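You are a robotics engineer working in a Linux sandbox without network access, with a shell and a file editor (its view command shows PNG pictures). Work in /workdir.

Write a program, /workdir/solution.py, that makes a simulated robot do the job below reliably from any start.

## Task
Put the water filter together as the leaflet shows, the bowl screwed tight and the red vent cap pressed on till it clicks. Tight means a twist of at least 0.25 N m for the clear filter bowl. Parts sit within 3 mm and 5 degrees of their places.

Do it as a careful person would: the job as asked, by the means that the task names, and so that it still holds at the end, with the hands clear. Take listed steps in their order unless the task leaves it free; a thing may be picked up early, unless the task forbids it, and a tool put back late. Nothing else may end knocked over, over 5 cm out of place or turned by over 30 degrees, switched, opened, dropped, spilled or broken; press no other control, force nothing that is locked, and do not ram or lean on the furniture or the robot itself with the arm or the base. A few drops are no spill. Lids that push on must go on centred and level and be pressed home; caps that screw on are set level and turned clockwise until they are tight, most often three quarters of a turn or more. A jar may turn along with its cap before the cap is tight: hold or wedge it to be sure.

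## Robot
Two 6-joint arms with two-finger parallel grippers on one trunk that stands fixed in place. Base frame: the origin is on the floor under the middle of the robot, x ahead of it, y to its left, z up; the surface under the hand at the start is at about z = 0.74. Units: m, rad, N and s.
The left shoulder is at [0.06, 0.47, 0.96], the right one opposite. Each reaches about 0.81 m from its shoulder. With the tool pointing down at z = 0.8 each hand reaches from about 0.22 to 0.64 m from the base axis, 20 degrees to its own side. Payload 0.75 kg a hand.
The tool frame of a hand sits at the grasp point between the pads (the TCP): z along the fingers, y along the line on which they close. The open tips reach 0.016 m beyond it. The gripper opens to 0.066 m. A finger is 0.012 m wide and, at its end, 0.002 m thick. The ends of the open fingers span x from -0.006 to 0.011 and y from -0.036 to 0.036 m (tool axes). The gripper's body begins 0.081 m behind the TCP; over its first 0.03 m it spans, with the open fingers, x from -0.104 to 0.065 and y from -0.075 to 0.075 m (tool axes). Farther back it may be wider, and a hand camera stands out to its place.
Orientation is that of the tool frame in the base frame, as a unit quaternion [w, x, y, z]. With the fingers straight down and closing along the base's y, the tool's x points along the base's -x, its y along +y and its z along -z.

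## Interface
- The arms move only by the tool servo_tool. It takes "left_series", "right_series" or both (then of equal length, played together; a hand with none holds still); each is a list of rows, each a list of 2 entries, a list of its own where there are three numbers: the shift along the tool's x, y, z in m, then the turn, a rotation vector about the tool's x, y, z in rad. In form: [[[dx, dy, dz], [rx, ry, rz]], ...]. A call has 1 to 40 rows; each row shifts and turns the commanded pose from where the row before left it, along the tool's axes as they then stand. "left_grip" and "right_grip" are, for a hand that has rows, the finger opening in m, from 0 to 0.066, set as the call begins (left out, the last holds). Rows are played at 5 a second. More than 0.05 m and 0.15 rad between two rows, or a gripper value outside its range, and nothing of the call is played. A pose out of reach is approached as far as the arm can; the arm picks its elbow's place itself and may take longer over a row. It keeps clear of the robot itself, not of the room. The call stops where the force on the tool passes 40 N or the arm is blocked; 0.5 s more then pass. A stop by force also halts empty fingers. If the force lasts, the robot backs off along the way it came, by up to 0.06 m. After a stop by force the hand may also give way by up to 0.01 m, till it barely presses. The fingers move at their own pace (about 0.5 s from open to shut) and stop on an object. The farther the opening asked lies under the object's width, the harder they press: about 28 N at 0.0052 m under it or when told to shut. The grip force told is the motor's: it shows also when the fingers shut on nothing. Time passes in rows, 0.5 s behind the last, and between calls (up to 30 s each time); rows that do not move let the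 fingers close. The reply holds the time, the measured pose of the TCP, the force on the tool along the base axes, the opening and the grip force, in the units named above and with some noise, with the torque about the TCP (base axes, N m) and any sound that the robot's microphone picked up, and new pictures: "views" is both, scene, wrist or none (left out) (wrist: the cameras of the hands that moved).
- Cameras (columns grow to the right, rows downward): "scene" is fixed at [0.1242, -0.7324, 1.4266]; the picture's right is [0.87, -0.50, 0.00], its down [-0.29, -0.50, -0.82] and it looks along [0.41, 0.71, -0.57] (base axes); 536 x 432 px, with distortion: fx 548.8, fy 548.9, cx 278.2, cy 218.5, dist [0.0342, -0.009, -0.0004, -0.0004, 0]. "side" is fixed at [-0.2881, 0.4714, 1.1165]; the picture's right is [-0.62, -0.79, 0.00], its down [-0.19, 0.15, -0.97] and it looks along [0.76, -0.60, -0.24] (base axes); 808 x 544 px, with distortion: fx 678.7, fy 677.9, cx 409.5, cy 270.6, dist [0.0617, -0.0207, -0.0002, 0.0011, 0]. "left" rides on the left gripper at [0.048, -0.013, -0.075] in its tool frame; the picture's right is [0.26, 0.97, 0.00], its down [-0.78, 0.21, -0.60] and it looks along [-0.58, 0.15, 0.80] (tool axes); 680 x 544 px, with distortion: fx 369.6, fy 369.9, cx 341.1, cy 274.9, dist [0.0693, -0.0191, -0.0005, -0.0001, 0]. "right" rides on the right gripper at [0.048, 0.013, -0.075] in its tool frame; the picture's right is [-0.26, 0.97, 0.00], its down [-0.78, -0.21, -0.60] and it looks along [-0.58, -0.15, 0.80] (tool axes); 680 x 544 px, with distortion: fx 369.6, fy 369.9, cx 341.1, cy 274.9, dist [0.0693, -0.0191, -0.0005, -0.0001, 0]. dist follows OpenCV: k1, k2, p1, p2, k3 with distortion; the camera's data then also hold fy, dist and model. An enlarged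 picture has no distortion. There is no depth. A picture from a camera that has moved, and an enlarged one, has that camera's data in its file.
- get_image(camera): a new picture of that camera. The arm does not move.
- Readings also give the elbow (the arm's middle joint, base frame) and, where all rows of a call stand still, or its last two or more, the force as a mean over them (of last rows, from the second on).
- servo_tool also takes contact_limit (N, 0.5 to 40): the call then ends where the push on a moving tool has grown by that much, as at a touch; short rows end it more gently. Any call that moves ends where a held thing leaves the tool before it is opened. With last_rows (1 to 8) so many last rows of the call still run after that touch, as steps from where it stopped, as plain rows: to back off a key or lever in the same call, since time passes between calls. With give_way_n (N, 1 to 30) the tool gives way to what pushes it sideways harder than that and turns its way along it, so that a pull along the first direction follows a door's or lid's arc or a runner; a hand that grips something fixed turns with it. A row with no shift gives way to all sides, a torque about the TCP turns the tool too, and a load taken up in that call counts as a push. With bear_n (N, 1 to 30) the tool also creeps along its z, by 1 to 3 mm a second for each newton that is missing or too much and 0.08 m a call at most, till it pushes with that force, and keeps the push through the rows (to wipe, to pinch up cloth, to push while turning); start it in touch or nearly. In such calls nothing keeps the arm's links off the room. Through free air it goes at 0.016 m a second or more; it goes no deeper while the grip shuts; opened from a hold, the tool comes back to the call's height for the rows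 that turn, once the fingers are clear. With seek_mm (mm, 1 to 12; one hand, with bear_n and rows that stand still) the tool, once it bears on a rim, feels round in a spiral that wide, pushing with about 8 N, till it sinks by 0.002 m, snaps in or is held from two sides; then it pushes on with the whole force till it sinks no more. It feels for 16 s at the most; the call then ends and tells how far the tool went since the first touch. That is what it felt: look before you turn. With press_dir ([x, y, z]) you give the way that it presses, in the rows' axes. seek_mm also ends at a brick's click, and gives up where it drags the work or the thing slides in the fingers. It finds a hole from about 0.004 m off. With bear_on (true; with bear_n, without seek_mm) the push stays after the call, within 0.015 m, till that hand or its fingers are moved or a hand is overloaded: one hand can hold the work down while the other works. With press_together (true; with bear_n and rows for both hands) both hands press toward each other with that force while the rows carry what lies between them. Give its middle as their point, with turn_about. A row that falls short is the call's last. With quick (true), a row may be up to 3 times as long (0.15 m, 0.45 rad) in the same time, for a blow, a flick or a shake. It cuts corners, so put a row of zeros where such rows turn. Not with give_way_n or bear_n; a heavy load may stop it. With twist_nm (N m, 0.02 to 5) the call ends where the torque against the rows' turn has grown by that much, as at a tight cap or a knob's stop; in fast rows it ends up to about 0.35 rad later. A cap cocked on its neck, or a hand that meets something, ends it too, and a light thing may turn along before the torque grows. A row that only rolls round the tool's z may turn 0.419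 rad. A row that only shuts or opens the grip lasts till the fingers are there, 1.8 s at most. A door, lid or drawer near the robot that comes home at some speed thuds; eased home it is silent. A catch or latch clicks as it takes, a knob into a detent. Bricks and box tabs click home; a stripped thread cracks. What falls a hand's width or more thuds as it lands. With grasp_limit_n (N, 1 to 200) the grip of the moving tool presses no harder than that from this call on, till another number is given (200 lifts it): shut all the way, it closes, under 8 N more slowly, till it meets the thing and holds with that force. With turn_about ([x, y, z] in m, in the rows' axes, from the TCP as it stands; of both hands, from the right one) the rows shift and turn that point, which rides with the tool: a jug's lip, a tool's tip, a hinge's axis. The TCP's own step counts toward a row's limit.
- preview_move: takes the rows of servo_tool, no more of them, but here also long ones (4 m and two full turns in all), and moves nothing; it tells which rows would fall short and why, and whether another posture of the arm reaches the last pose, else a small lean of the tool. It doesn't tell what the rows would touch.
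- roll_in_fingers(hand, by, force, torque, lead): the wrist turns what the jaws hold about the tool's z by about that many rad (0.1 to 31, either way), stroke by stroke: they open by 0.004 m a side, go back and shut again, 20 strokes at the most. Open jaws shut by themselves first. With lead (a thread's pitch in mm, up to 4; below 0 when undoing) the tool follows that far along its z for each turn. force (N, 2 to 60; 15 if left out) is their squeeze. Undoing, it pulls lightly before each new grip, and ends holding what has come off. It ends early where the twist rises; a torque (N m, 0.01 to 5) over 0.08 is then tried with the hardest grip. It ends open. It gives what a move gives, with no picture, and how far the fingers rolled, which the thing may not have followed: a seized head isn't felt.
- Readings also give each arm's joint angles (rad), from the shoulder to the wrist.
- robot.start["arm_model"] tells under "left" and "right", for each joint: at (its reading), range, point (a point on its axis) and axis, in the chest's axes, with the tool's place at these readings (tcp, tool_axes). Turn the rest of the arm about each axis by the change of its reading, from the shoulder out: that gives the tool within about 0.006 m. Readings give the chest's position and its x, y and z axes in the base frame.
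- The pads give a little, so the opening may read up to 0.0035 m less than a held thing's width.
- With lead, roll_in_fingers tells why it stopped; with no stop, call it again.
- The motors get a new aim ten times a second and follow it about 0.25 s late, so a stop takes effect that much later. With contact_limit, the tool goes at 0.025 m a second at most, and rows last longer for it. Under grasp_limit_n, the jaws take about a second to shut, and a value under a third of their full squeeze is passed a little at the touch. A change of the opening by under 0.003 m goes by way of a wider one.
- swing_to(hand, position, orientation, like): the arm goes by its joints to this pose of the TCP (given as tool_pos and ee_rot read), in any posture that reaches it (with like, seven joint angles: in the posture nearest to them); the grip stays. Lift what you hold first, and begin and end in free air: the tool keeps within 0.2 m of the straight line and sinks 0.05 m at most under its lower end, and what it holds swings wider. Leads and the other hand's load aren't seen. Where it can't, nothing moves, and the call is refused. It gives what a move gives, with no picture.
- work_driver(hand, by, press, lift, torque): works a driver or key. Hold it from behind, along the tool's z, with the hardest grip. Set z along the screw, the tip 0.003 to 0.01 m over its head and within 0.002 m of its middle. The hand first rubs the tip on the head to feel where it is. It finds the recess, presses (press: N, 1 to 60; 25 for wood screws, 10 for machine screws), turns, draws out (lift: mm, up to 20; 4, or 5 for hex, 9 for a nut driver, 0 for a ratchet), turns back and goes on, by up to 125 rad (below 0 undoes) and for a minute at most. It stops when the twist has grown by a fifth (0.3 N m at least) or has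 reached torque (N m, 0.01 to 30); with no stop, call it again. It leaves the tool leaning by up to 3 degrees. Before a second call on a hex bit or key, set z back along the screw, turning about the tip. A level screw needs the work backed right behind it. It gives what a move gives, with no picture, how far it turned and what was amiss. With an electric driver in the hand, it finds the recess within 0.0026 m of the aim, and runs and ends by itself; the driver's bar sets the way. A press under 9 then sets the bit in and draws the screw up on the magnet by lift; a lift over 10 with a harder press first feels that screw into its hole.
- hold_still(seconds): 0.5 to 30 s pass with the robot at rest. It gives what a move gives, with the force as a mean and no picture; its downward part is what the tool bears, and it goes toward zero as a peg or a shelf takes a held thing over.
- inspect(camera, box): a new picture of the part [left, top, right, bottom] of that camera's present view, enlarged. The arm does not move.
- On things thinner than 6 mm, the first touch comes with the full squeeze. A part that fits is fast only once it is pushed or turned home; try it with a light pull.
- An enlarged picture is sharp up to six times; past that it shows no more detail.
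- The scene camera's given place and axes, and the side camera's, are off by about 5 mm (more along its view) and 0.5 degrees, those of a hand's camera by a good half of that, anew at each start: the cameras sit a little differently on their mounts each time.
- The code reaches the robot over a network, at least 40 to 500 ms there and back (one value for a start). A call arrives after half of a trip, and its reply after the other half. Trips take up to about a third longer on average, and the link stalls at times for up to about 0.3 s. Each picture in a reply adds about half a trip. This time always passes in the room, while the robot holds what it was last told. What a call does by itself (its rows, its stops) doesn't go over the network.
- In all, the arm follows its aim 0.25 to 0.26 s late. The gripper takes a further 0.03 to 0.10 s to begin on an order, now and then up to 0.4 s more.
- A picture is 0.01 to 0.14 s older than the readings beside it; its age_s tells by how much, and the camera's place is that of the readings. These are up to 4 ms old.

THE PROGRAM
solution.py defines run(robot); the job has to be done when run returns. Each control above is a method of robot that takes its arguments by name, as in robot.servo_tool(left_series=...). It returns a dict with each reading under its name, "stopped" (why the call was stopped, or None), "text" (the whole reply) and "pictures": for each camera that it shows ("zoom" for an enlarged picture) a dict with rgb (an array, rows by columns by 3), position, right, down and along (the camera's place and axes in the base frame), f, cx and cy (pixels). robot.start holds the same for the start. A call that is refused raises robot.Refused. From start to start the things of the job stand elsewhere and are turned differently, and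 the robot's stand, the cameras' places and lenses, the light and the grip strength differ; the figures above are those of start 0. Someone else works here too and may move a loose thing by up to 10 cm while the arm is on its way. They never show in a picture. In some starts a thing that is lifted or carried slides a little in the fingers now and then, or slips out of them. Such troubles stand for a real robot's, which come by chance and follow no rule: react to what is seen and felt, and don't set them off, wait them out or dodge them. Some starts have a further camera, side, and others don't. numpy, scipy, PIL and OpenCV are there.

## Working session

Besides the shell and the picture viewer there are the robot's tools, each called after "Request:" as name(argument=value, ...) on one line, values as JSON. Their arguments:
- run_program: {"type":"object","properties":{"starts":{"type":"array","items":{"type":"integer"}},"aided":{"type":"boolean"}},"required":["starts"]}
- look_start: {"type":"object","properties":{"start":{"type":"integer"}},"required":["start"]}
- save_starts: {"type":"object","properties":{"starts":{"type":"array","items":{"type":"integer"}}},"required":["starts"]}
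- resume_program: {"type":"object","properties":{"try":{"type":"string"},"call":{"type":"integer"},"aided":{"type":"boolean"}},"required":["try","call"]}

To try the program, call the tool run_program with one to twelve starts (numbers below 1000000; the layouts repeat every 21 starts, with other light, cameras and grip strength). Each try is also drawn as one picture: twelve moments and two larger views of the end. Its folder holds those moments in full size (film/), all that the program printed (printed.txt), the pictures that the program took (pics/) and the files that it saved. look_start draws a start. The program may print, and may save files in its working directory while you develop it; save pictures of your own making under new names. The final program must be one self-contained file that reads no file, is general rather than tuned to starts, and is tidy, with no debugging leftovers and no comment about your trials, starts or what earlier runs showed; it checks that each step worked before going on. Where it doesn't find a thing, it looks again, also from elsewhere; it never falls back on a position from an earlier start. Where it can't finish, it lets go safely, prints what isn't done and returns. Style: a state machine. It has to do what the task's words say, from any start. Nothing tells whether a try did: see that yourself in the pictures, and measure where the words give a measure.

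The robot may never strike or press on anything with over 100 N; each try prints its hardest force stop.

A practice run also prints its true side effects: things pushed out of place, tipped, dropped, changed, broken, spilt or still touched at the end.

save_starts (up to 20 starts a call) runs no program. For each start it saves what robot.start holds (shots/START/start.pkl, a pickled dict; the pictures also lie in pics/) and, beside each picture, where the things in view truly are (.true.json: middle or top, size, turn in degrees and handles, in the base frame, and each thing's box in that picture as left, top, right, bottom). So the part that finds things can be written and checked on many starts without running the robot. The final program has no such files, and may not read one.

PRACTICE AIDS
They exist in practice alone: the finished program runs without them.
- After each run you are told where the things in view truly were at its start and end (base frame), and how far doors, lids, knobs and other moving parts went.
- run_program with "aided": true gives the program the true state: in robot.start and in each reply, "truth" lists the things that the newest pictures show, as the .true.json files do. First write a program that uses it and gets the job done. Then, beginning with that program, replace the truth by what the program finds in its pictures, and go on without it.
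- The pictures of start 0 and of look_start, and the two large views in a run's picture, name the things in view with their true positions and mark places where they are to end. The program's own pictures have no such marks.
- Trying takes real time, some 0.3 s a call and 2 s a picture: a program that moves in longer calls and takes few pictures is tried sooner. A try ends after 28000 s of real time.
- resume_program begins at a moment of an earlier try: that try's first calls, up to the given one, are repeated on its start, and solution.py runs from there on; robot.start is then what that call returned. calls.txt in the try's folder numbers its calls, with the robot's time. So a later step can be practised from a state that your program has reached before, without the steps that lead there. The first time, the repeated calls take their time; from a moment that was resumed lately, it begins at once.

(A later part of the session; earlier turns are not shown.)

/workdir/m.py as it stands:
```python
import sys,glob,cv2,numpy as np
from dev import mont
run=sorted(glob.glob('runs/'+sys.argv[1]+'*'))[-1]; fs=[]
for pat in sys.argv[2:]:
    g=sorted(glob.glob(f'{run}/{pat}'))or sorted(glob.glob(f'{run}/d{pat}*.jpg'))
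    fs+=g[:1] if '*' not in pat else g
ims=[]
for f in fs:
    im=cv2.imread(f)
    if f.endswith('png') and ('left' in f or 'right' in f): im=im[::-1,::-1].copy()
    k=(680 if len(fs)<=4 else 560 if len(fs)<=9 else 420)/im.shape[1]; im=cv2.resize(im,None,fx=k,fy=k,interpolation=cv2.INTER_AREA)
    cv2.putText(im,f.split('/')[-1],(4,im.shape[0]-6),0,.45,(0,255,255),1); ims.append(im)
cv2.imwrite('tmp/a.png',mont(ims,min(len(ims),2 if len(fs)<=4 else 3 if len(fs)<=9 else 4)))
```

Request:
run_program(starts=[1], aided=true)

```text
start 1: the program ran to its end; ended at 160 s after 57 calls; force stops 0; side effects: filter seal is still touched; picture: runs/021_start1/film.png
truly, at the start (base frame, m): black seal ring middle [0.425, -0.067, 0.744], turned 76.0 degrees; yellow softener cartridge middle [0.362, -0.223, 0.764], turned 169.0 degrees; green carbon cartridge middle [0.48, 0.314, 0.756], turned 60.0 degrees; clear filter bowl middle [0.584, -0.244, 0.799], turned -175.0 degrees; red vent cap middle [0.516, 0.242, 0.748], turned 163.0 degrees
truly, at the end (base frame, m): black seal ring middle [0.524, -0.052, 0.798], turned 45.0 degrees; yellow softener cartridge middle [0.362, -0.223, 0.764], turned 169.0 degrees; green carbon cartridge middle [0.48, 0.314, 0.756], turned 60.0 degrees; clear filter bowl middle [0.584, -0.244, 0.799], turned -175.0 degrees; red vent cap middle [0.516, 0.242, 0.748], turned 163.0 degrees; leaflet middle [0.76, -0.049, 0.873], turned -94.0 degrees
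to [504. -33. 807.] err [1.9 1.9 6.2] deg [ 1.  -0.3 -0.2] b [-1.4 -2.7 -0.5] F [2 1 2] M [0.14 0.15 0.11] op 2.9/30
[ 49 139.5]      obs head right ok sup 0.64 n 93 sur 0.6 d(mm) [-0.1 -0.1 -0. ] rot 0.0
[ 49 139.5]      obs ring right ok sup 0.70 n 106 sur 0.6 d(mm) [ 0. -0. -0.] rot 0.4
[ 49 139.5]   >> ring est [517.2 -52.9 798.1] tilt 0.7 foot-head [-0.1 -1.  54.1] | true(49) [523. -52. 798.] tilt 1 yaw 45.0
[ 50 143.3]    mv right to [504. -32. 807.] err [-0.5  2.7  3.6] deg [ 0.2 -0.1  0.2] b [-1.6 -2.5 -0.5] F [0 0 0] M [-0.1  -0.22 -0.14] op 2.9/31
[ 51 144.4]      obs head right ok sup 0.73 n 94 sur 0.9 d(mm) [-0.1 -0.2  0.1] rot 0.0
[ 51 144.4]      obs ring right ok sup 0.74 n 106 sur 1.5 d(mm) [0.  0.  0.1] rot 0.9
[ 51 144.4]   >> ring est [514.7 -51.6 795.8] tilt 1.1 foot-head [-2.5  0.4 51.8] | true(51) [521. -51. 795.] tilt 1 yaw 46.0
[ 52 148.7]    mv right to [504. -32. 807.] err [1.7 2.  6.1] deg [ 0.5 -0.4  0. ] b [-0.9 -2.6 -0.5] F [0 0 1] M [-0.09 -0.01  0.06] op 2.9/32
[ 53 149.9]      obs head right ok sup 0.64 n 92 sur 0.7 d(mm) [-0.  -0.2  0.1] rot 0.0
[ 53 149.9]      obs ring right ok sup 0.77 n 114 sur 1.3 d(mm) [-0.1 -0.1 -0. ] rot 0.8
[ 53 149.9]   >> ring est [517.5 -52.3 798.1] tilt 0.2 foot-head [ 0.3 -0.3 54.1] | true(53) [524. -51. 798.] tilt 1 yaw 45.0
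[ 54 153.6]    mv right to [504. -33. 807.] err [-0.5  2.9  3.7] deg [ 0.3 -0.3  0.2] b [-1.2 -2.5 -0.5] F [0 0 0] M [-0.11 -0.24 -0.22] op 2.9/31
[ 55 154.7]      obs head right ok sup 0.72 n 92 sur 0.7 d(mm) [-0.   0.2  0. ] rot 0.0
[ 55 154.7]      obs ring right ok sup 0.71 n 96 sur 0.9 d(mm) [ 0.  0. -0.] rot 0.6
[ 55 154.7]   >> ring est [514.7 -51.8 795.7] tilt 0.8 foot-head [-2.5  0.2 51.8] | true(55) [521. -51. 795.] tilt 1 yaw 46.0
[ 56 158.9]    mv right to [504. -33. 807.] err [2.2 1.5 6.3] deg [ 0.6 -0.3 -0.2] b [-0.5 -2.7 -0.5] F [4 4 0] M [0.06 0.14 0.08] op 2.9/31
[ 57 160.1]      obs head right ok sup 0.65 n 93 sur 0.3 d(mm) [ 0.   0.1 -0. ] rot 0.0
[ 57 160.1]      obs ring right ok sup 0.74 n 112 sur 0.8 d(mm) [-0.1 -0.  -0.1] rot 0.5
[ 57 160.1]   >> ring est [517.9 -53.4 798.3] tilt 0.3 foot-head [ 0.7 -1.5 54.3] | true(57) [524. -52. 798.] tilt 1 yaw 45.0
[ 57 160.1] TROUBLE in fit_ring the black seal ring does not go on
Setback: the black seal ring does not go on.
[ 57 160.1] STATE recover ring right 
[ 57 160.1] STATE give_up ring right 
Not done: black seal ring, yellow softener cartridge, green carbon cartridge, clear filter bowl, red vent cap.
```

```bash
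cd /workdir; cut -c1-220 runs/021_start1/printed.txt | grep -v 'obs head' | head -150
```

```text
[  0   0.0]      obs right right ok sup 0.62 n 119 sur 3.0 d(mm) [-2.   0.7  1.9] rot 0.4
[  0   0.0]      obs left left ok sup 0.61 n 118 sur 1.6 d(mm) [-0.4 -0.6  1.1] rot 0.3
[  0   0.0] STATE begin None None 
[  2   4.6]    mv left to [ 330.  330. 1000.] err [2.3 0.9 0.5] deg [-0.2 -0.3 -0. ] b [0. 0. 0.] F [ 5 -3  2] M [ 0.23  0.13 -0.04] op 65.9/0
[  2   4.6]    travel left q [-0.45 -0.27  2.06 -0.03  1.17  0.16] op 65.9 cpu 0.0
[  4   9.1]    mv right to [ 330. -330. 1000.] err [ 0.5 -0.3  2.1] deg [ 0.1 -0.2  0. ] b [0. 0. 0.] F [2 0 1] M [-0.2   0.27  0.03] op 65.9/0
[  4   9.1]    travel right q [ 0.45 -0.28  2.07  0.04  1.18 -0.16] op 65.9 cpu 0.0
[  6  11.6]      obs ring side ok sup 1.00 n 56 sur 0.3 d(mm) [ 0.   0.1 -0.6] rot 0.0
[  6  11.6]      obs ring scene ok sup 0.91 n 53 sur 0.4 d(mm) [-0.7 -0.3 -0.3] rot 0.0
[  6  11.6]      obs ring right ok sup 0.99 n 70 sur 1.1 d(mm) [ 1.3 -1.4 -0.6] rot 0.1
[  6  11.6]      obs ring left ok sup 1.00 n 28 sur 0.6 d(mm) [  1.9 -11.2   5.8] rot 1.1
[  6  11.6]      obs ring side ok sup 1.00 n 56 sur 0.4 d(mm) [ 0.1  0.7 -0.3] rot 0.0
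[  6  11.6]      obs yellow scene ok sup 1.00 n 30 sur 0.1 d(mm) [-0.1  0.8 -0.3] rot 0.0
[  6  11.6]      obs yellow scene ok sup 1.00 n 30 sur 0.1 d(mm) [ 0.1 -0.3 -0.2] rot 0.0
[  6  11.6]      obs yellow right ok sup 1.00 n 39 sur 0.5 d(mm) [ 0.9 -0.7  0.5] rot 0.1
[  6  11.6]      obs yellow side ok sup 0.98 n 41 sur 0.6 d(mm) [ 0.3  0.8 -1.2] rot 0.1
[  6  11.6]      obs yellow right ok sup 1.00 n 54 sur 1.3 d(mm) [-2.   0.2  1. ] rot 0.0
[  6  11.6]      obs green scene ok sup 1.00 n 30 sur 0.0 d(mm) [0.  0.  0.1] rot 0.0
[  6  11.6]      obs green scene ok sup 1.00 n 30 sur 0.0 d(mm) [-0.   0.1  0.1] rot 0.0
[  6  11.6]      obs green left ok sup 1.00 n 21 sur 0.7 d(mm) [ 6.7 -2.6 -2.7] rot 0.2
[  6  11.6]      obs green side ok sup 1.00 n 30 sur 0.5 d(mm) [ 1.4 -0.6 -0.3] rot 0.0
[  6  11.6]      obs green left ok sup 1.00 n 40 sur 0.4 d(mm) [ 0.1 -0.2  1.2] rot 0.1
[  6  11.6]      obs bowl side ok sup 0.91 n 103 sur 0.5 d(mm) [-0.1 -0.2  0.9] rot 0.0
[  6  11.6]      obs bowl scene ok sup 0.82 n 66 sur 0.4 d(mm) [ 0.6 -0.1  0.2] rot 0.0
[  6  11.6]      obs bowl right ok sup 0.89 n 93 sur 0.2 d(mm) [0.1 0.  0.1] rot 0.0
[  6  11.6]      obs bowl side ok sup 0.91 n 103 sur 0.3 d(mm) [-0.3 -0.1  0.2] rot 0.0
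[  6  11.6]      obs bowl right ok sup 0.90 n 101 sur 0.4 d(mm) [-0.3  0.1 -0.1] rot 0.1
[  6  11.6]      obs cap left ok sup 1.00 n 30 sur 0.1 d(mm) [ 0.  -0.   0.3] rot 0.1
[  6  11.6]      obs cap scene ok sup 1.00 n 30 sur 0.3 d(mm) [-0.1  0.3 -0.2] rot 0.0
[  6  11.6]      obs cap left ok sup 1.00 n 30 sur 0.1 d(mm) [ 0.  -0.1  0. ] rot 0.0
[  6  11.6]      obs cap side ok sup 1.00 n 30 sur 0.3 d(mm) [-0.1 -0.1 -0.3] rot 0.0
[  6  11.6]      obs cap left ok sup 1.00 n 30 sur 0.1 d(mm) [-0.1  0.   0.2] rot 0.0
[  6  11.6]   >> ring est [422.2 -68.9 744. ] tilt 0.0 foot-head [-95.  -17.1   0. ] | true(6) [425. -67. 744.] tilt 0 yaw 76.0
[  6  11.6]   >> yellow est [ 359.1 -225.4  764. ] tilt 0.0 foot-head [-158.1 -173.6   -0. ] | true(6) [ 362. -223.  764.] tilt 0 yaw 169.0
[  6  11.6]   >> green est [477.7 311.9 756. ] tilt 0.0 foot-head [-39.5 363.7   0. ] | true(6) [480. 314. 756.] tilt 0 yaw 60.0
[  6  11.6]   >> bowl est [ 581.4 -246.5  799.3] tilt 0.0 foot-head [  64.1 -194.7    0. ] | true(6) [ 584. -244.  799.] tilt 0 yaw -175.0
[  6  11.6]   >> cap est [513.1 240.2 748.5] tilt 0.0 foot-head [ -4.1 292.    0. ] | true(6) [516. 242. 748.] tilt 0 yaw 163.0
[  6  11.6] missing [] cpu 10.1
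[  6  11.6] STATE choose None None 
[  6  11.6] cpu 8.6
[  6  11.6] STATE approach ring right cost 6.3 lean 50 side -1 az 47 19 spot None
[  7  36.4]    mv right to [366. -90. 799.] err [0.3 3.6 1.7] deg [ 0.4 -0.1 -0. ] b [0. 0. 0.] F [0 1 0] M [-0.07  0.13 -0.06] op 17.6/0
[  7  36.4]    travel right q [ 0.92  0.51  2.16  0.18 -0.43 -0.13] op 17.6 cpu 0.1
[  8  37.5]      obs ring right ok sup 0.86 n 137 sur 0.6 d(mm) [-0.3  0.1  0.3] rot 0.1
[  9  40.9]    mv right to [381. -73. 779.] err [0.9 2.  0.4] deg [ 0.2 -0.  -0.1] b [0. 0. 0.] F [ 1  1 -2] M [ 0.19 -0.25  0.05] op 17.6/0
[ 10  43.8]    mv right to [381. -74. 779.] err [2.  0.8 0.9] deg [-0.1 -0.1 -0. ] b [-0.5 -1.  -0.2] F [1 0 0] M [-0.05  0.    0.08] op 17.6/0
[ 11  45.0]      obs ring right ok sup 0.80 n 145 sur 0.7 d(mm) [-0.   0.1 -0. ] rot 0.1
[ 12  48.1]    mv right to [395. -57. 759.] err [1.1 1.8 0.7] deg [0.2 0.  0. ] b [-1.3 -0.9 -0.6] F [-2 -1  0] M [ 0.08 -0.03 -0.07] op 17.6/0
[ 12  48.1]   >> ring est [422.3 -68.5 744. ] tilt 0.0 foot-head [-95.2 -16.9   0. ] | true(12) [425. -67. 744.] tilt 0 yaw 76.0
[ 12  48.1] STATE lift ring right 
[ 14  51.5]    mv right to [397. -56. 790.] err [-1.8  0.5 -3. ] deg [-0.1  0.1  0.1] b [-1.2 -1.4 -0.6] F [ 0  1 -4] M [ 0.13 -0.05 -0.04] op 2.9/31
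[ 15  52.7]      obs ring right ok sup 0.74 n 116 sur 2.7 d(mm) [-2.4 -2.3  2.8] rot 3.9
[ 15  52.7]   >> ring est [418.1 -70.  774.1] tilt 3.9 foot-head [-99.2 -18.6  30.1] | true(15) [423. -68. 774.] tilt 5 yaw 73.0
[ 15  52.7] STATE carry ring right 
[ 16  56.9]    mv right to [439. -53. 910.] err [ 3.6 -7.1 -0.9] deg [-1.3 -0.5 -2. ] b [-1.2 -1.4 -0.6] F [ 5  5 -2] M [0.24 0.13 0.26] op 2.9/31
[ 16  56.9]    travel right q [ 0.98  0.45  1.72 -1.16  0.5   1.58] op 2.9 cpu 0.1
[ 17  58.1]      obs ring right ok sup 0.89 n 142 sur 0.6 d(mm) [-0.3 -0.   0.1] rot 0.1
[ 17  58.1]   >> ring est [454.  -83.  894.3] tilt 1.5 foot-head [-63.3 -31.3 150.3] | true(17) [459. -82. 894.] tilt 2 yaw 43.0
[ 18  61.0]    mv right to [477. -39. 910.] err [ 0.9 -1.2 -1.2] deg [ 0.   0.3 -0.2] b [0. 0. 0.] F [ 0 -1 -2] M [0.27 0.01 0.24] op 2.9/31
[ 19  62.2]      obs ring right ok sup 0.87 n 138 sur 0.4 d(mm) [-0.1  0.  -0. ] rot 0.1
[ 19  62.2]   >> ring est [489.6 -63.1 893.6] tilt 0.3 foot-head [-27.8 -11.3 149.6] | true(19) [495. -62. 893.] tilt 1 yaw 45.0
[ 20  65.3]    mv right to [505. -29. 907.] err [ 0.5 -0.3 -0.8] deg [-0.1  0.   0. ] b [-0.3  0.6  0.6] F [ 1  1 -1] M [-0.1  -0.04 -0.04] op 2.9/31
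[ 21  66.5]      obs ring right ok sup 0.89 n 140 sur 0.6 d(mm) [-0.2  0.  -0.1] rot 0.2
[ 21  66.5]   >> ring est [517.4 -51.3 890.5] tilt 0.3 foot-head [  0.    0.6 146.5] | true(21) [523. -50. 890.] tilt 1 yaw 45.0
[ 21  66.5] STATE fit_ring ring right 
[ 22  70.6]    mv right to [505. -29. 823.] err [-1.  -0.8 -2.1] deg [ 0.1  0.4 -0.2] b [-0.5  0.4  0.7] F [-3 -4  0] M [0.07 0.08 0.01] op 2.9/31
[ 23  73.7]    mv right to [506. -29. 823.] err [0.5 0.9 0.4] deg [ 0.3  0.2 -0.1] b [0.4 0.6 1.4] F [ 3  3 -4] M [0.19 0.05 0.28] op 2.9/31
[ 24  76.6]    mv right to [505. -29. 822.] err [0.5 1.1 1.6] deg [ 0.5  0.1 -0.1] b [-0.  -0.2  0.6] F [-2 -3 -1] M [0.16 0.06 0.3 ] op 2.9/32
[ 25  79.4]    mv right to [505. -30. 821.] err [ 0.1  0.8 -0.1] deg [ 0.5  0.1 -0.3] b [-0.2 -0.7 -0.4] F [ 3  6 -2] M [-0.12 -0.04 -0.27] op 2.9/30
[ 26  80.5]      obs ring right ok sup 0.70 n 107 sur 1.2 d(mm) [ 0.1  0.2 -0.1] rot 0.6
[ 26  80.5]   >> ring est [517.3 -51.6 805.9] tilt 0.9 foot-head [-0.   0.3 61.9] | true(26) [523. -50. 805.] tilt 1 yaw 45.0
[ 27  83.8]    mv right to [505. -30. 818.] err [ 1.6 -0.7  0.3] deg [ 0.2  0.1 -0.2] b [-0.1 -0.8 -0. ] F [ 2  2 -2] M [-0.06 -0.07 -0.01] op 2.9/31
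[ 28  86.8]    mv right to [505. -29. 818.] err [ 0.4  1.  -0. ] deg [ 0.2  0.3 -0.1] b [-0.8 -0.1 -0.1] F [ 5  4 -3] M [0.25 0.15 0.25] op 2.9/31
[ 29  89.7]    mv right to [505. -30. 818.] err [1.3 0.9 1.1] deg [ 0.3  0.1 -0.4] b [-0.5 -0.6  0. ] F [ 4  6 -2] M [-0.09 -0.04 -0.25] op 2.9/31
[ 30  92.8]    mv right to [505. -30. 807.] err [-0.   2.3  4.3] deg [ 0.1 -0.3  0.3] b [-0.8 -0.7 -0.5] F [0 1 1] M [-0.38 -0.07 -0.26] op 2.9/31
[ 31  94.0]      obs ring right ok sup 0.74 n 111 sur 2.4 d(mm) [-0.  -0.1  0.4] rot 1.3
[ 31  94.0]   >> ring est [516.3 -50.1 796.8] tilt 1.2 foot-head [-1.   1.8 52.8] | true(31) [522. -49. 796.] tilt 2 yaw 46.0
[ 32  97.9]    mv right to [505. -31. 808.] err [2.4 1.9 5.9] deg [ 0.2 -0.4  0.2] b [-0.5 -1.4 -0.5] F [1 1 1] M [-0.07 -0.04  0.02] op 2.9/32
[ 33  99.0]      obs ring right ok sup 0.73 n 109 sur 1.0 d(mm) [-0.1 -0.   0.2] rot 0.4
[ 33  99.0]   >> ring est [519.2 -51.4 798.1] tilt 0.2 foot-head [ 1.9  0.5 54.1] | true(33) [525. -50. 798.] tilt 1 yaw 46.0
[ 34 102.8]    mv right to [504. -31. 808.] err [0.5 2.7 4.6] deg [ 0.5 -0.3 -0.1] b [-1.2 -1.6 -0.5] F [-1  0  2] M [-0.1   0.1   0.06] op 2.9/31
[ 35 103.9]      obs ring right ok sup 0.74 n 109 sur 1.1 d(mm) [ 0.  -0.1  0.2] rot 0.5
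[ 35 103.9]   >> ring est [516.6 -50.7 796.7] tilt 0.2 foot-head [-0.7  1.2 52.7] | true(35) [522. -49. 796.] tilt 1 yaw 45.0
[ 36 107.9]    mv right to [505. -32. 808.] err [2.8 2.5 6.4] deg [ 0.7 -0.5 -0.1] b [-0.9 -2.1 -0.5] F [1 1 3] M [ 0.06  0.03 -0.05] op 2.9/31
[ 37 109.0]      obs ring right ok sup 0.75 n 111 sur 0.8 d(mm) [-0.2 -0.1  0.2] rot 0.3
[ 37 109.0]   >> ring est [519.  -51.8 798.2] tilt 0.5 foot-head [ 1.8  0.2 54.2] | true(37) [525. -50. 798.] tilt 1 yaw 45.0
[ 38 112.9]    mv right to [504. -32. 807.] err [-1.9  4.   1.4] deg [0.3 0.1 0.4] b [-1.6 -2.3 -0.5] F [ 3  3 -4] M [0.18 0.   0.31] op 2.9/30
[ 39 114.0]      obs ring right ok sup 0.85 n 111 sur 1.4 d(mm) [-0.1  0.1  0.1] rot 0.9
[ 39 114.0]   >> ring est [514.4 -50.4 793.8] tilt 1.2 foot-head [-2.9  1.6 49.8] | true(39) [520. -49. 793.] tilt 1 yaw 45.0
[ 40 118.4]    mv right to [505. -33. 807.] err [2.6 1.6 6.7] deg [ 0.8 -0.3 -0.4] b [-0.5 -3.1 -0.5] F [2 2 1] M [0.15 0.16 0.12] op 2.9/31
[ 41 119.5]      obs ring right ok sup 0.75 n 114 sur 1.7 d(mm) [-0.2 -0.  -0.4] rot 0.7
[ 41 119.5]   >> ring est [518.9 -53.6 798.1] tilt 0.5 foot-head [ 1.6 -1.6 54.1] | true(41) [525. -52. 798.] tilt 1 yaw 45.0
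[ 42 123.3]    mv right to [504. -33. 808.] err [-0.7  3.2  4. ] deg [ 0.5 -0.1  0. ] b [-1.2 -2.5 -0.5] F [2 3 0] M [0.02 0.13 0.05] op 2.9/31
[ 43 124.4]      obs ring right ok sup 0.72 n 94 sur 1.0 d(mm) [0.  0.1 0.1] rot 0.6
[ 43 124.4]   >> ring est [515.1 -51.6 795.8] tilt 1.1 foot-head [-2.1  0.4 51.8] | true(43) [521. -50. 795.] tilt 1 yaw 45.0
[ 44 128.5]    mv right to [505. -33. 807.] err [1.8 2.3 6.4] deg [ 0.8 -0.2 -0.5] b [-0.5 -2.8 -0.5] F [2 4 0] M [-0.14 -0.11 -0.3 ] op 2.9/31
[ 45 129.6]      obs ring right ok sup 0.73 n 110 sur 0.8 d(mm) [-0.2  0.  -0.1] rot 0.4
[ 45 129.6]   >> ring est [518.3 -52.4 798.3] tilt 0.7 foot-head [ 1.  -0.5 54.3] | true(45) [524. -51. 798.] tilt 1 yaw 45.0
[ 46 133.4]    mv right to [504. -33. 807.] err [1.9 2.3 6.2] deg [ 0.2 -0.5  0.2] b [-0.9 -2.8 -0.5] F [0 2 1] M [-0.3  -0.12 -0.21] op 2.9/31
[ 47 134.5]      obs ring right ok sup 0.73 n 110 sur 0.4 d(mm) [-0.1  0.  -0. ] rot 0.2
[ 47 134.5]   >> ring est [518.  -52.3 798.4] tilt 0.7 foot-head [ 0.8 -0.3 54.4] | true(47) [524. -51. 798.] tilt 1 yaw 45.0
[ 48 138.4]    mv right to [504. -33. 807.] err [1.9 1.9 6.2] deg [ 1.  -0.3 -0.2] b [-1.4 -2.7 -0.5] F [2 1 2] M [0.14 0.15 0.11] op 2.9/30
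[ 49 139.5]      obs ring right ok sup 0.70 n 106 sur 0.6 d(mm) [ 0. -0. -0.] rot 0.4
[ 49 139.5]   >> ring est [517.2 -52.9 798.1] tilt 0.7 foot-head [-0.1 -1.  54.1] | true(49) [523. -52. 798.] tilt 1 yaw 45.0
[ 50 143.3]    mv right to [504. -32. 807.] err [-0.5  2.7  3.6] deg [ 0.2 -0.1  0.2] b [-1.6 -2.5 -0.5] F [0 0 0] M [-0.1  -0.22 -0.14] op 2.9/31
[ 51 144.4]      obs ring right ok sup 0.74 n 106 sur 1.5 d(mm) [0.  0.  0.1] rot 0.9
[ 51 144.4]   >> ring est [514.7 -51.6 795.8] tilt 1.1 foot-head [-2.5  0.4 51.8] | true(51) [521. -51. 795.] tilt 1 yaw 46.0
[ 52 148.7]    mv right to [504. -32. 807.] err [1.7 2.  6.1] deg [ 0.5 -0.4  0. ] b [-0.9 -2.6 -0.5] F [0 0 1] M [-0.09 -0.01  0.06] op 2.9/32
[ 53 149.9]      obs ring right ok sup 0.77 n 114 sur 1.3 d(mm) [-0.1 -0.1 -0. ] rot 0.8
[ 53 149.9]   >> ring est [517.5 -52.3 798.1] tilt 0.2 foot-head [ 0.3 -0.3 54.1] | true(53) [524. -51. 798.] tilt 1 yaw 45.0
[ 54 153.6]    mv right to [504. -33. 807.] err [-0.5  2.9  3.7] deg [ 0.3 -0.3  0.2] b [-1.2 -2.5 -0.5] F [0 0 0] M [-0.11 -0.24 -0.22] op 2.9/31
[ 55 154.7]      obs ring right ok sup 0.71 n 96 sur 0.9 d(mm) [ 0.  0. -0.] rot 0.6
[ 55 154.7]   >> ring est [514.7 -51.8 795.7] tilt 0.8 foot-head [-2.5  0.2 51.8] | true(55) [521. -51. 795.] tilt 1 yaw 46.0
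[ 56 158.9]    mv right to [504. -33. 807.] err [2.2 1.5 6.3] deg [ 0.6 -0.3 -0.2] b [-0.5 -2.7 -0.5] F [4 4 0] M [0.06 0.14 0.08] op 2.9/31
[ 57 160.1]      obs ring right ok sup 0.74 n 112 sur 0.8 d(mm) [-0.1 -0.  -0.1] rot 0.5
[ 57 160.1]   >> ring est [517.9 -53.4 798.3] tilt 0.3 foot-head [ 0.7 -1.5 54.3] | true(57) [524. -52. 798.] tilt 1 yaw 45.0
[ 57 160.1] TROUBLE in fit_ring the black seal ring does not go on
Setback: the black seal ring does not go on.
[ 57 160.1] STATE recover ring right 
[ 57 160.1] STATE give_up ring right 
Not done: black seal ring, yellow softener cartridge, green carbon cartridge, clear filter bowl, red vent cap.
```

```bash
cd /workdir; ls runs/021_start1/ | head -100 | tr '\n' ' '; python3 m.py 021_start1 'd026*_ring.jpg' 'd031*_ring.jpg' 'd033*_ring.jpg' 'd039*_ring.jpg'
```

```text
calls.txt d000_001_right_right.jpg d000_002_left_left.jpg d006_003_scene_head.jpg d006_004_scene_head.jpg d006_005_right_head.jpg d006_006_left_head.jpg d006_007_side_head.jpg d006_008_right_head.jpg d006_009_side_ring.jpg d006_010_scene_ring.jpg d006_011_right_ring.jpg d006_012_left_ring.jpg d006_013_side_ring.jpg d006_014_scene_yellow.jpg d006_015_scene_yellow.jpg d006_016_right_yellow.jpg d006_017_side_yellow.jpg d006_018_right_yellow.jpg d006_019_scene_green.jpg d006_020_scene_green.jpg d006_021_left_green.jpg d006_022_side_green.jpg d006_023_left_green.jpg d006_024_side_bowl.jpg d006_025_scene_bowl.jpg d006_026_right_bowl.jpg d006_027_side_bowl.jpg d006_028_right_bowl.jpg d006_029_left_cap.jpg d006_030_scene_cap.jpg d006_031_left_cap.jpg d006_032_side_cap.jpg d006_033_left_cap.jpg d008_034_right_head.jpg d008_035_right_ring.jpg d011_036_right_head.jpg d011_037_right_ring.jpg d015_038_right_head.jpg d015_039_right_ring.jpg d017_040_right_head.jpg d017_041_right_ring.jpg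 d019_042_right_head.jpg d019_043_right_ring.jpg d021_044_right_head.jpg d021_045_right_ring.jpg d026_046_right_head.jpg d026_047_right_ring.jpg d031_048_right_head.jpg d031_049_right_ring.jpg d033_050_right_head.jpg d033_051_right_ring.jpg d035_052_right_head.jpg d035_053_right_ring.jpg d037_054_right_head.jpg d037_055_right_ring.jpg d039_056_right_head.jpg d039_057_right_ring.jpg d041_058_right_head.jpg d041_059_right_ring.jpg d043_060_right_head.jpg d043_061_right_ring.jpg d045_062_right_head.jpg d045_063_right_ring.jpg d047_064_right_head.jpg d047_065_right_ring.jpg d049_066_right_head.jpg d049_067_right_ring.jpg d051_068_right_head.jpg d051_069_right_ring.jpg d053_070_right_head.jpg d053_071_right_ring.jpg d055_072_right_head.jpg d055_073_right_ring.jpg d057_074_right_head.jpg d057_075_right_ring.jpg film film.png keep_000_begin.pkl keep_006_approach.pkl keep_006_choose.pkl keep_012_lift.pkl keep_015_carry.pkl keep_021_fit_ring.pkl keep_057_give_up.pkl keep_057_recover.pkl log.pkl pics printed.txt solution.py 
```

View /workdir/tmp/a.png

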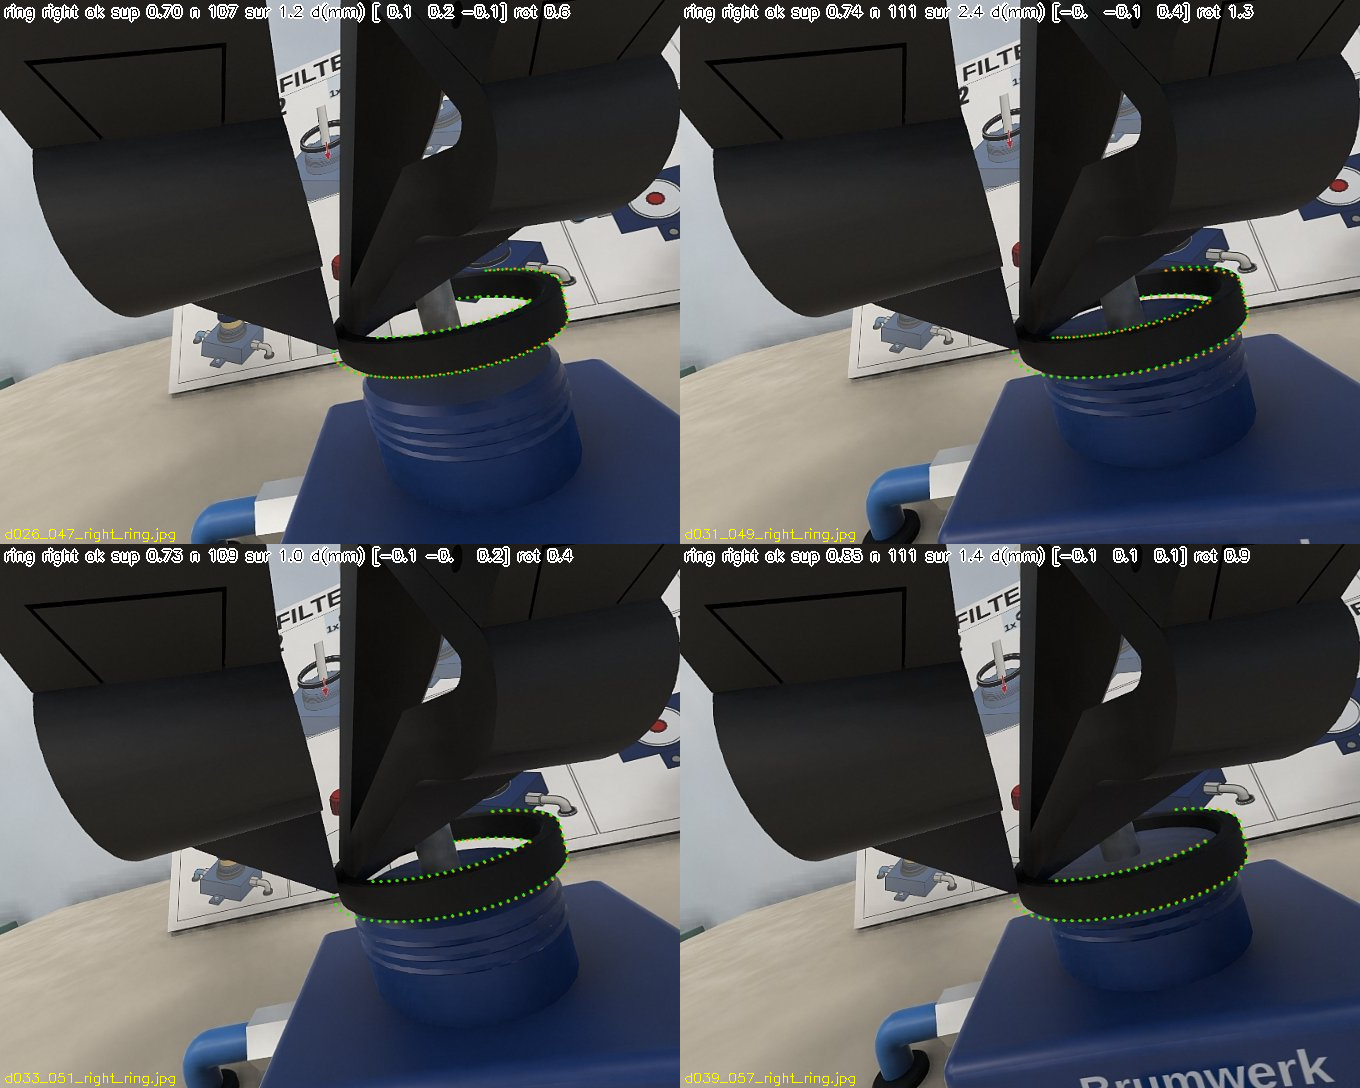

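```bash
cd /workdir; grep -l "def enlarge" runs/*/solution.py | tail -1; grep -A22 "def enlarge" $(grep -l "def enlarge" runs/*/solution.py | tail -1); grep -h "\* " runs/01[1-9]*/printed.txt | grep obs | head -40; cat e7.py | head -40; cat m.py
```

```text
runs/020_start1/solution.py
    def enlarge(self, view, name, points=None):
        """A closer view of a thing, or of some of its points, if the view shows it."""
        points = skin(name) if points is None else points
        pixels = view.pixels(apply(self.scene.relative(view, name, self.scene.state), points))
        pixels = pixels[view.contains(pixels)]
        if not len(pixels):
            return None
        half = view.size / 2 * np.clip((1.25 * np.ptp(pixels, axis=0) / view.size).max() + 0.04, 1 / 6, 1)
        middle = np.clip((pixels.min(0) + pixels.max(0)) / 2, half, view.size - half)
        box = [int(edge) for edge in np.concatenate([middle - half, middle + half])]
        picture = self.robot.inspect(camera=view.camera, box=box)["pictures"]["zoom"]
        return View(view.camera, picture, view.joints, view.cast)

    def move(self, hand, *goals, step=0.012, **options):
        """Take the tool straight through some true poses."""
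        arm = self.arms[hand]
        path = [arm.joints]
        for goal in goals:
            path += path[-1:] + arm.path(path[-1], self.scene.reading_for(hand, goal, path[-1]), step)
        return arm.follow(path[2:], **options)

    def miss(self, hand, goal, point=(0.0, 0.0, 0.0)):
        """How far a point of the tool is from where it should be; height counts half."""
[329 801.2]      obs cap left* NO sup 0.60 n 67 sur 1.3 d(mm) [ 1.1 -0.4 -0.6] rot 1.0
[329 801.2]      obs bowl left* ok sup 0.68 n 71 sur 2.2 d(mm) [-0.3  0.6  0.1] rot 0.2
[332 806.1]      obs cap left* NO sup 0.53 n 59 sur 0.9 d(mm) [-0.2  0.3  0.1] rot 0.4
[332 806.1]      obs bowl left* NO sup 0.43 n 62 sur 1.6 d(mm) [-0.1  0.2 -0.5] rot 0.0
[340 827.3]      obs cap left* NO sup 0.58 n 64 sur 1.3 d(mm) [ 1.  -0.3 -0.5] rot 0.9
[340 827.3]      obs bowl left* NO sup 0.54 n 82 sur 1.6 d(mm) [ 0.2  0.1 -0.5] rot 0.0
[342 829.6]      obs bowl left* NO sup 0.73 n 111 sur 1.3 d(mm) [ 0.1 -0.   0.1] rot 0.2
[348 845.3]      obs bowl left* NO sup 0.84 n 83 sur 1.5 d(mm) [ 0.4 -0.2 -0. ] rot 0.2
[351 849.5]      obs bowl left* NO sup 0.86 n 62 sur 1.8 d(mm) [ 0.4 -0.2 -0.1] rot 0.3
[354 854.0]      obs bowl left* NO sup 0.98 n 51 sur 1.6 d(mm) [ 0.5 -0.  -0.2] rot 0.1
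[357 859.0]      obs bowl left* NO sup 0.87 n 41 sur 1.5 d(mm) [ 0.3 -0.1 -0.3] rot 0.1
[360 864.4]      obs bowl left* NO sup 0.52 n 32 sur 1.4 d(mm) [ 0.3  0.  -0.2] rot 0.0
[363 870.1]      obs bowl left* NO sup 0.44 n 32 sur 1.5 d(mm) [0.5 0.1 0. ] rot 0.1


def experiment(robot):
    cell, extra = restore(robot, '/workdir/runs/018_start1/keep_cap.pkl'); plan = Plan(**extra['plan'])
    scene, hand = cell.scene, plan.hand; arm = cell.arms[hand]; name = 'cap'
    scene.put('bowl', pose(None, SEATS['bowl'] * UP), [.002, .002, 1e-4, .0002, .0002, .001], 'head')
    scene.loosen((hand, 'base'), [0, 0, 0, .001, .001, .001])
    at, see, height, settle = tools(cell, name, plan)
    top = SHAPES['bowl'].pieces[2:]
    def see():
        view = cell.look(hand); scene.loosen(name, IN_HAND * .2)
        scene.observe(view, name, .45); scene.observe(view, 'head'); scene.observe(view, 'bowl', .5, top)
        z = cell.enlarge(view, 'cap', np.vstack([skin('cap'), skin('cap') - .015 * UP])); scene.observe(z, 'bowl', 2, top)
        report(cell, 'bowl'); report(cell, name)
    see()
    bias = np.zeros(3); E = ENTRIES[name]
    for k in range(8):
        goal = at(E + .005)
        cell.move(hand, shifted(goal, bias + .007 * UP), shifted(goal, bias), step=.003)
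        err = scene.pose_of(hand)[:3, 3] - goal[:3, 3]; bias -= .5 * err
        if k < 2: continue
        cell.move(hand, shifted(at(E + .008), bias), shifted(at(E - .007), bias), step=.003); see()
        if height() < E - .003: break
    keep(cell, 'in', plan=plan)
    for d in (.015, .025, .035, .045, .06):
        cell.move(hand, shifted(at(E - d), bias), step=.004); say(DBG['last']['text'][:200].split('\n')[0]); see()
        if 'click' in DBG['last']['text']: break
    cell.move(hand, scene.pose_of(hand), step=.004)
    arm.grip(.04); cell.move(hand, backed(scene.pose_of(hand), .04)); cell.look(hand)
import sys,glob,cv2,numpy as np
from dev import mont
run=sorted(glob.glob('runs/'+sys.argv[1]+'*'))[-1]; fs=[]
for pat in sys.argv[2:]:
    g=sorted(glob.glob(f'{run}/{pat}'))or sorted(glob.glob(f'{run}/d{pat}*.jpg'))
    fs+=g[:1] if '*' not in pat else g
ims=[]
for f in fs:
    im=cv2.imread(f)
    if f.endswith('png') and ('left' in f or 'right' in f): im=im[::-1,::-1].copy()
    k=(680 if len(fs)<=4 else 560 if len(fs)<=9 else 420)/im.shape[1]; im=cv2.resize(im,None,fx=k,fy=k,interpolation=cv2.INTER_AREA)
    cv2.putText(im,f.split('/')[-1],(4,im.shape[0]-6),0,.45,(0,255,255),1); ims.append(im)
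cv2.imwrite('tmp/a.png',mont(ims,min(len(ims),2 if len(fs)<=4 else 3 if len(fs)<=9 else 4)))
```

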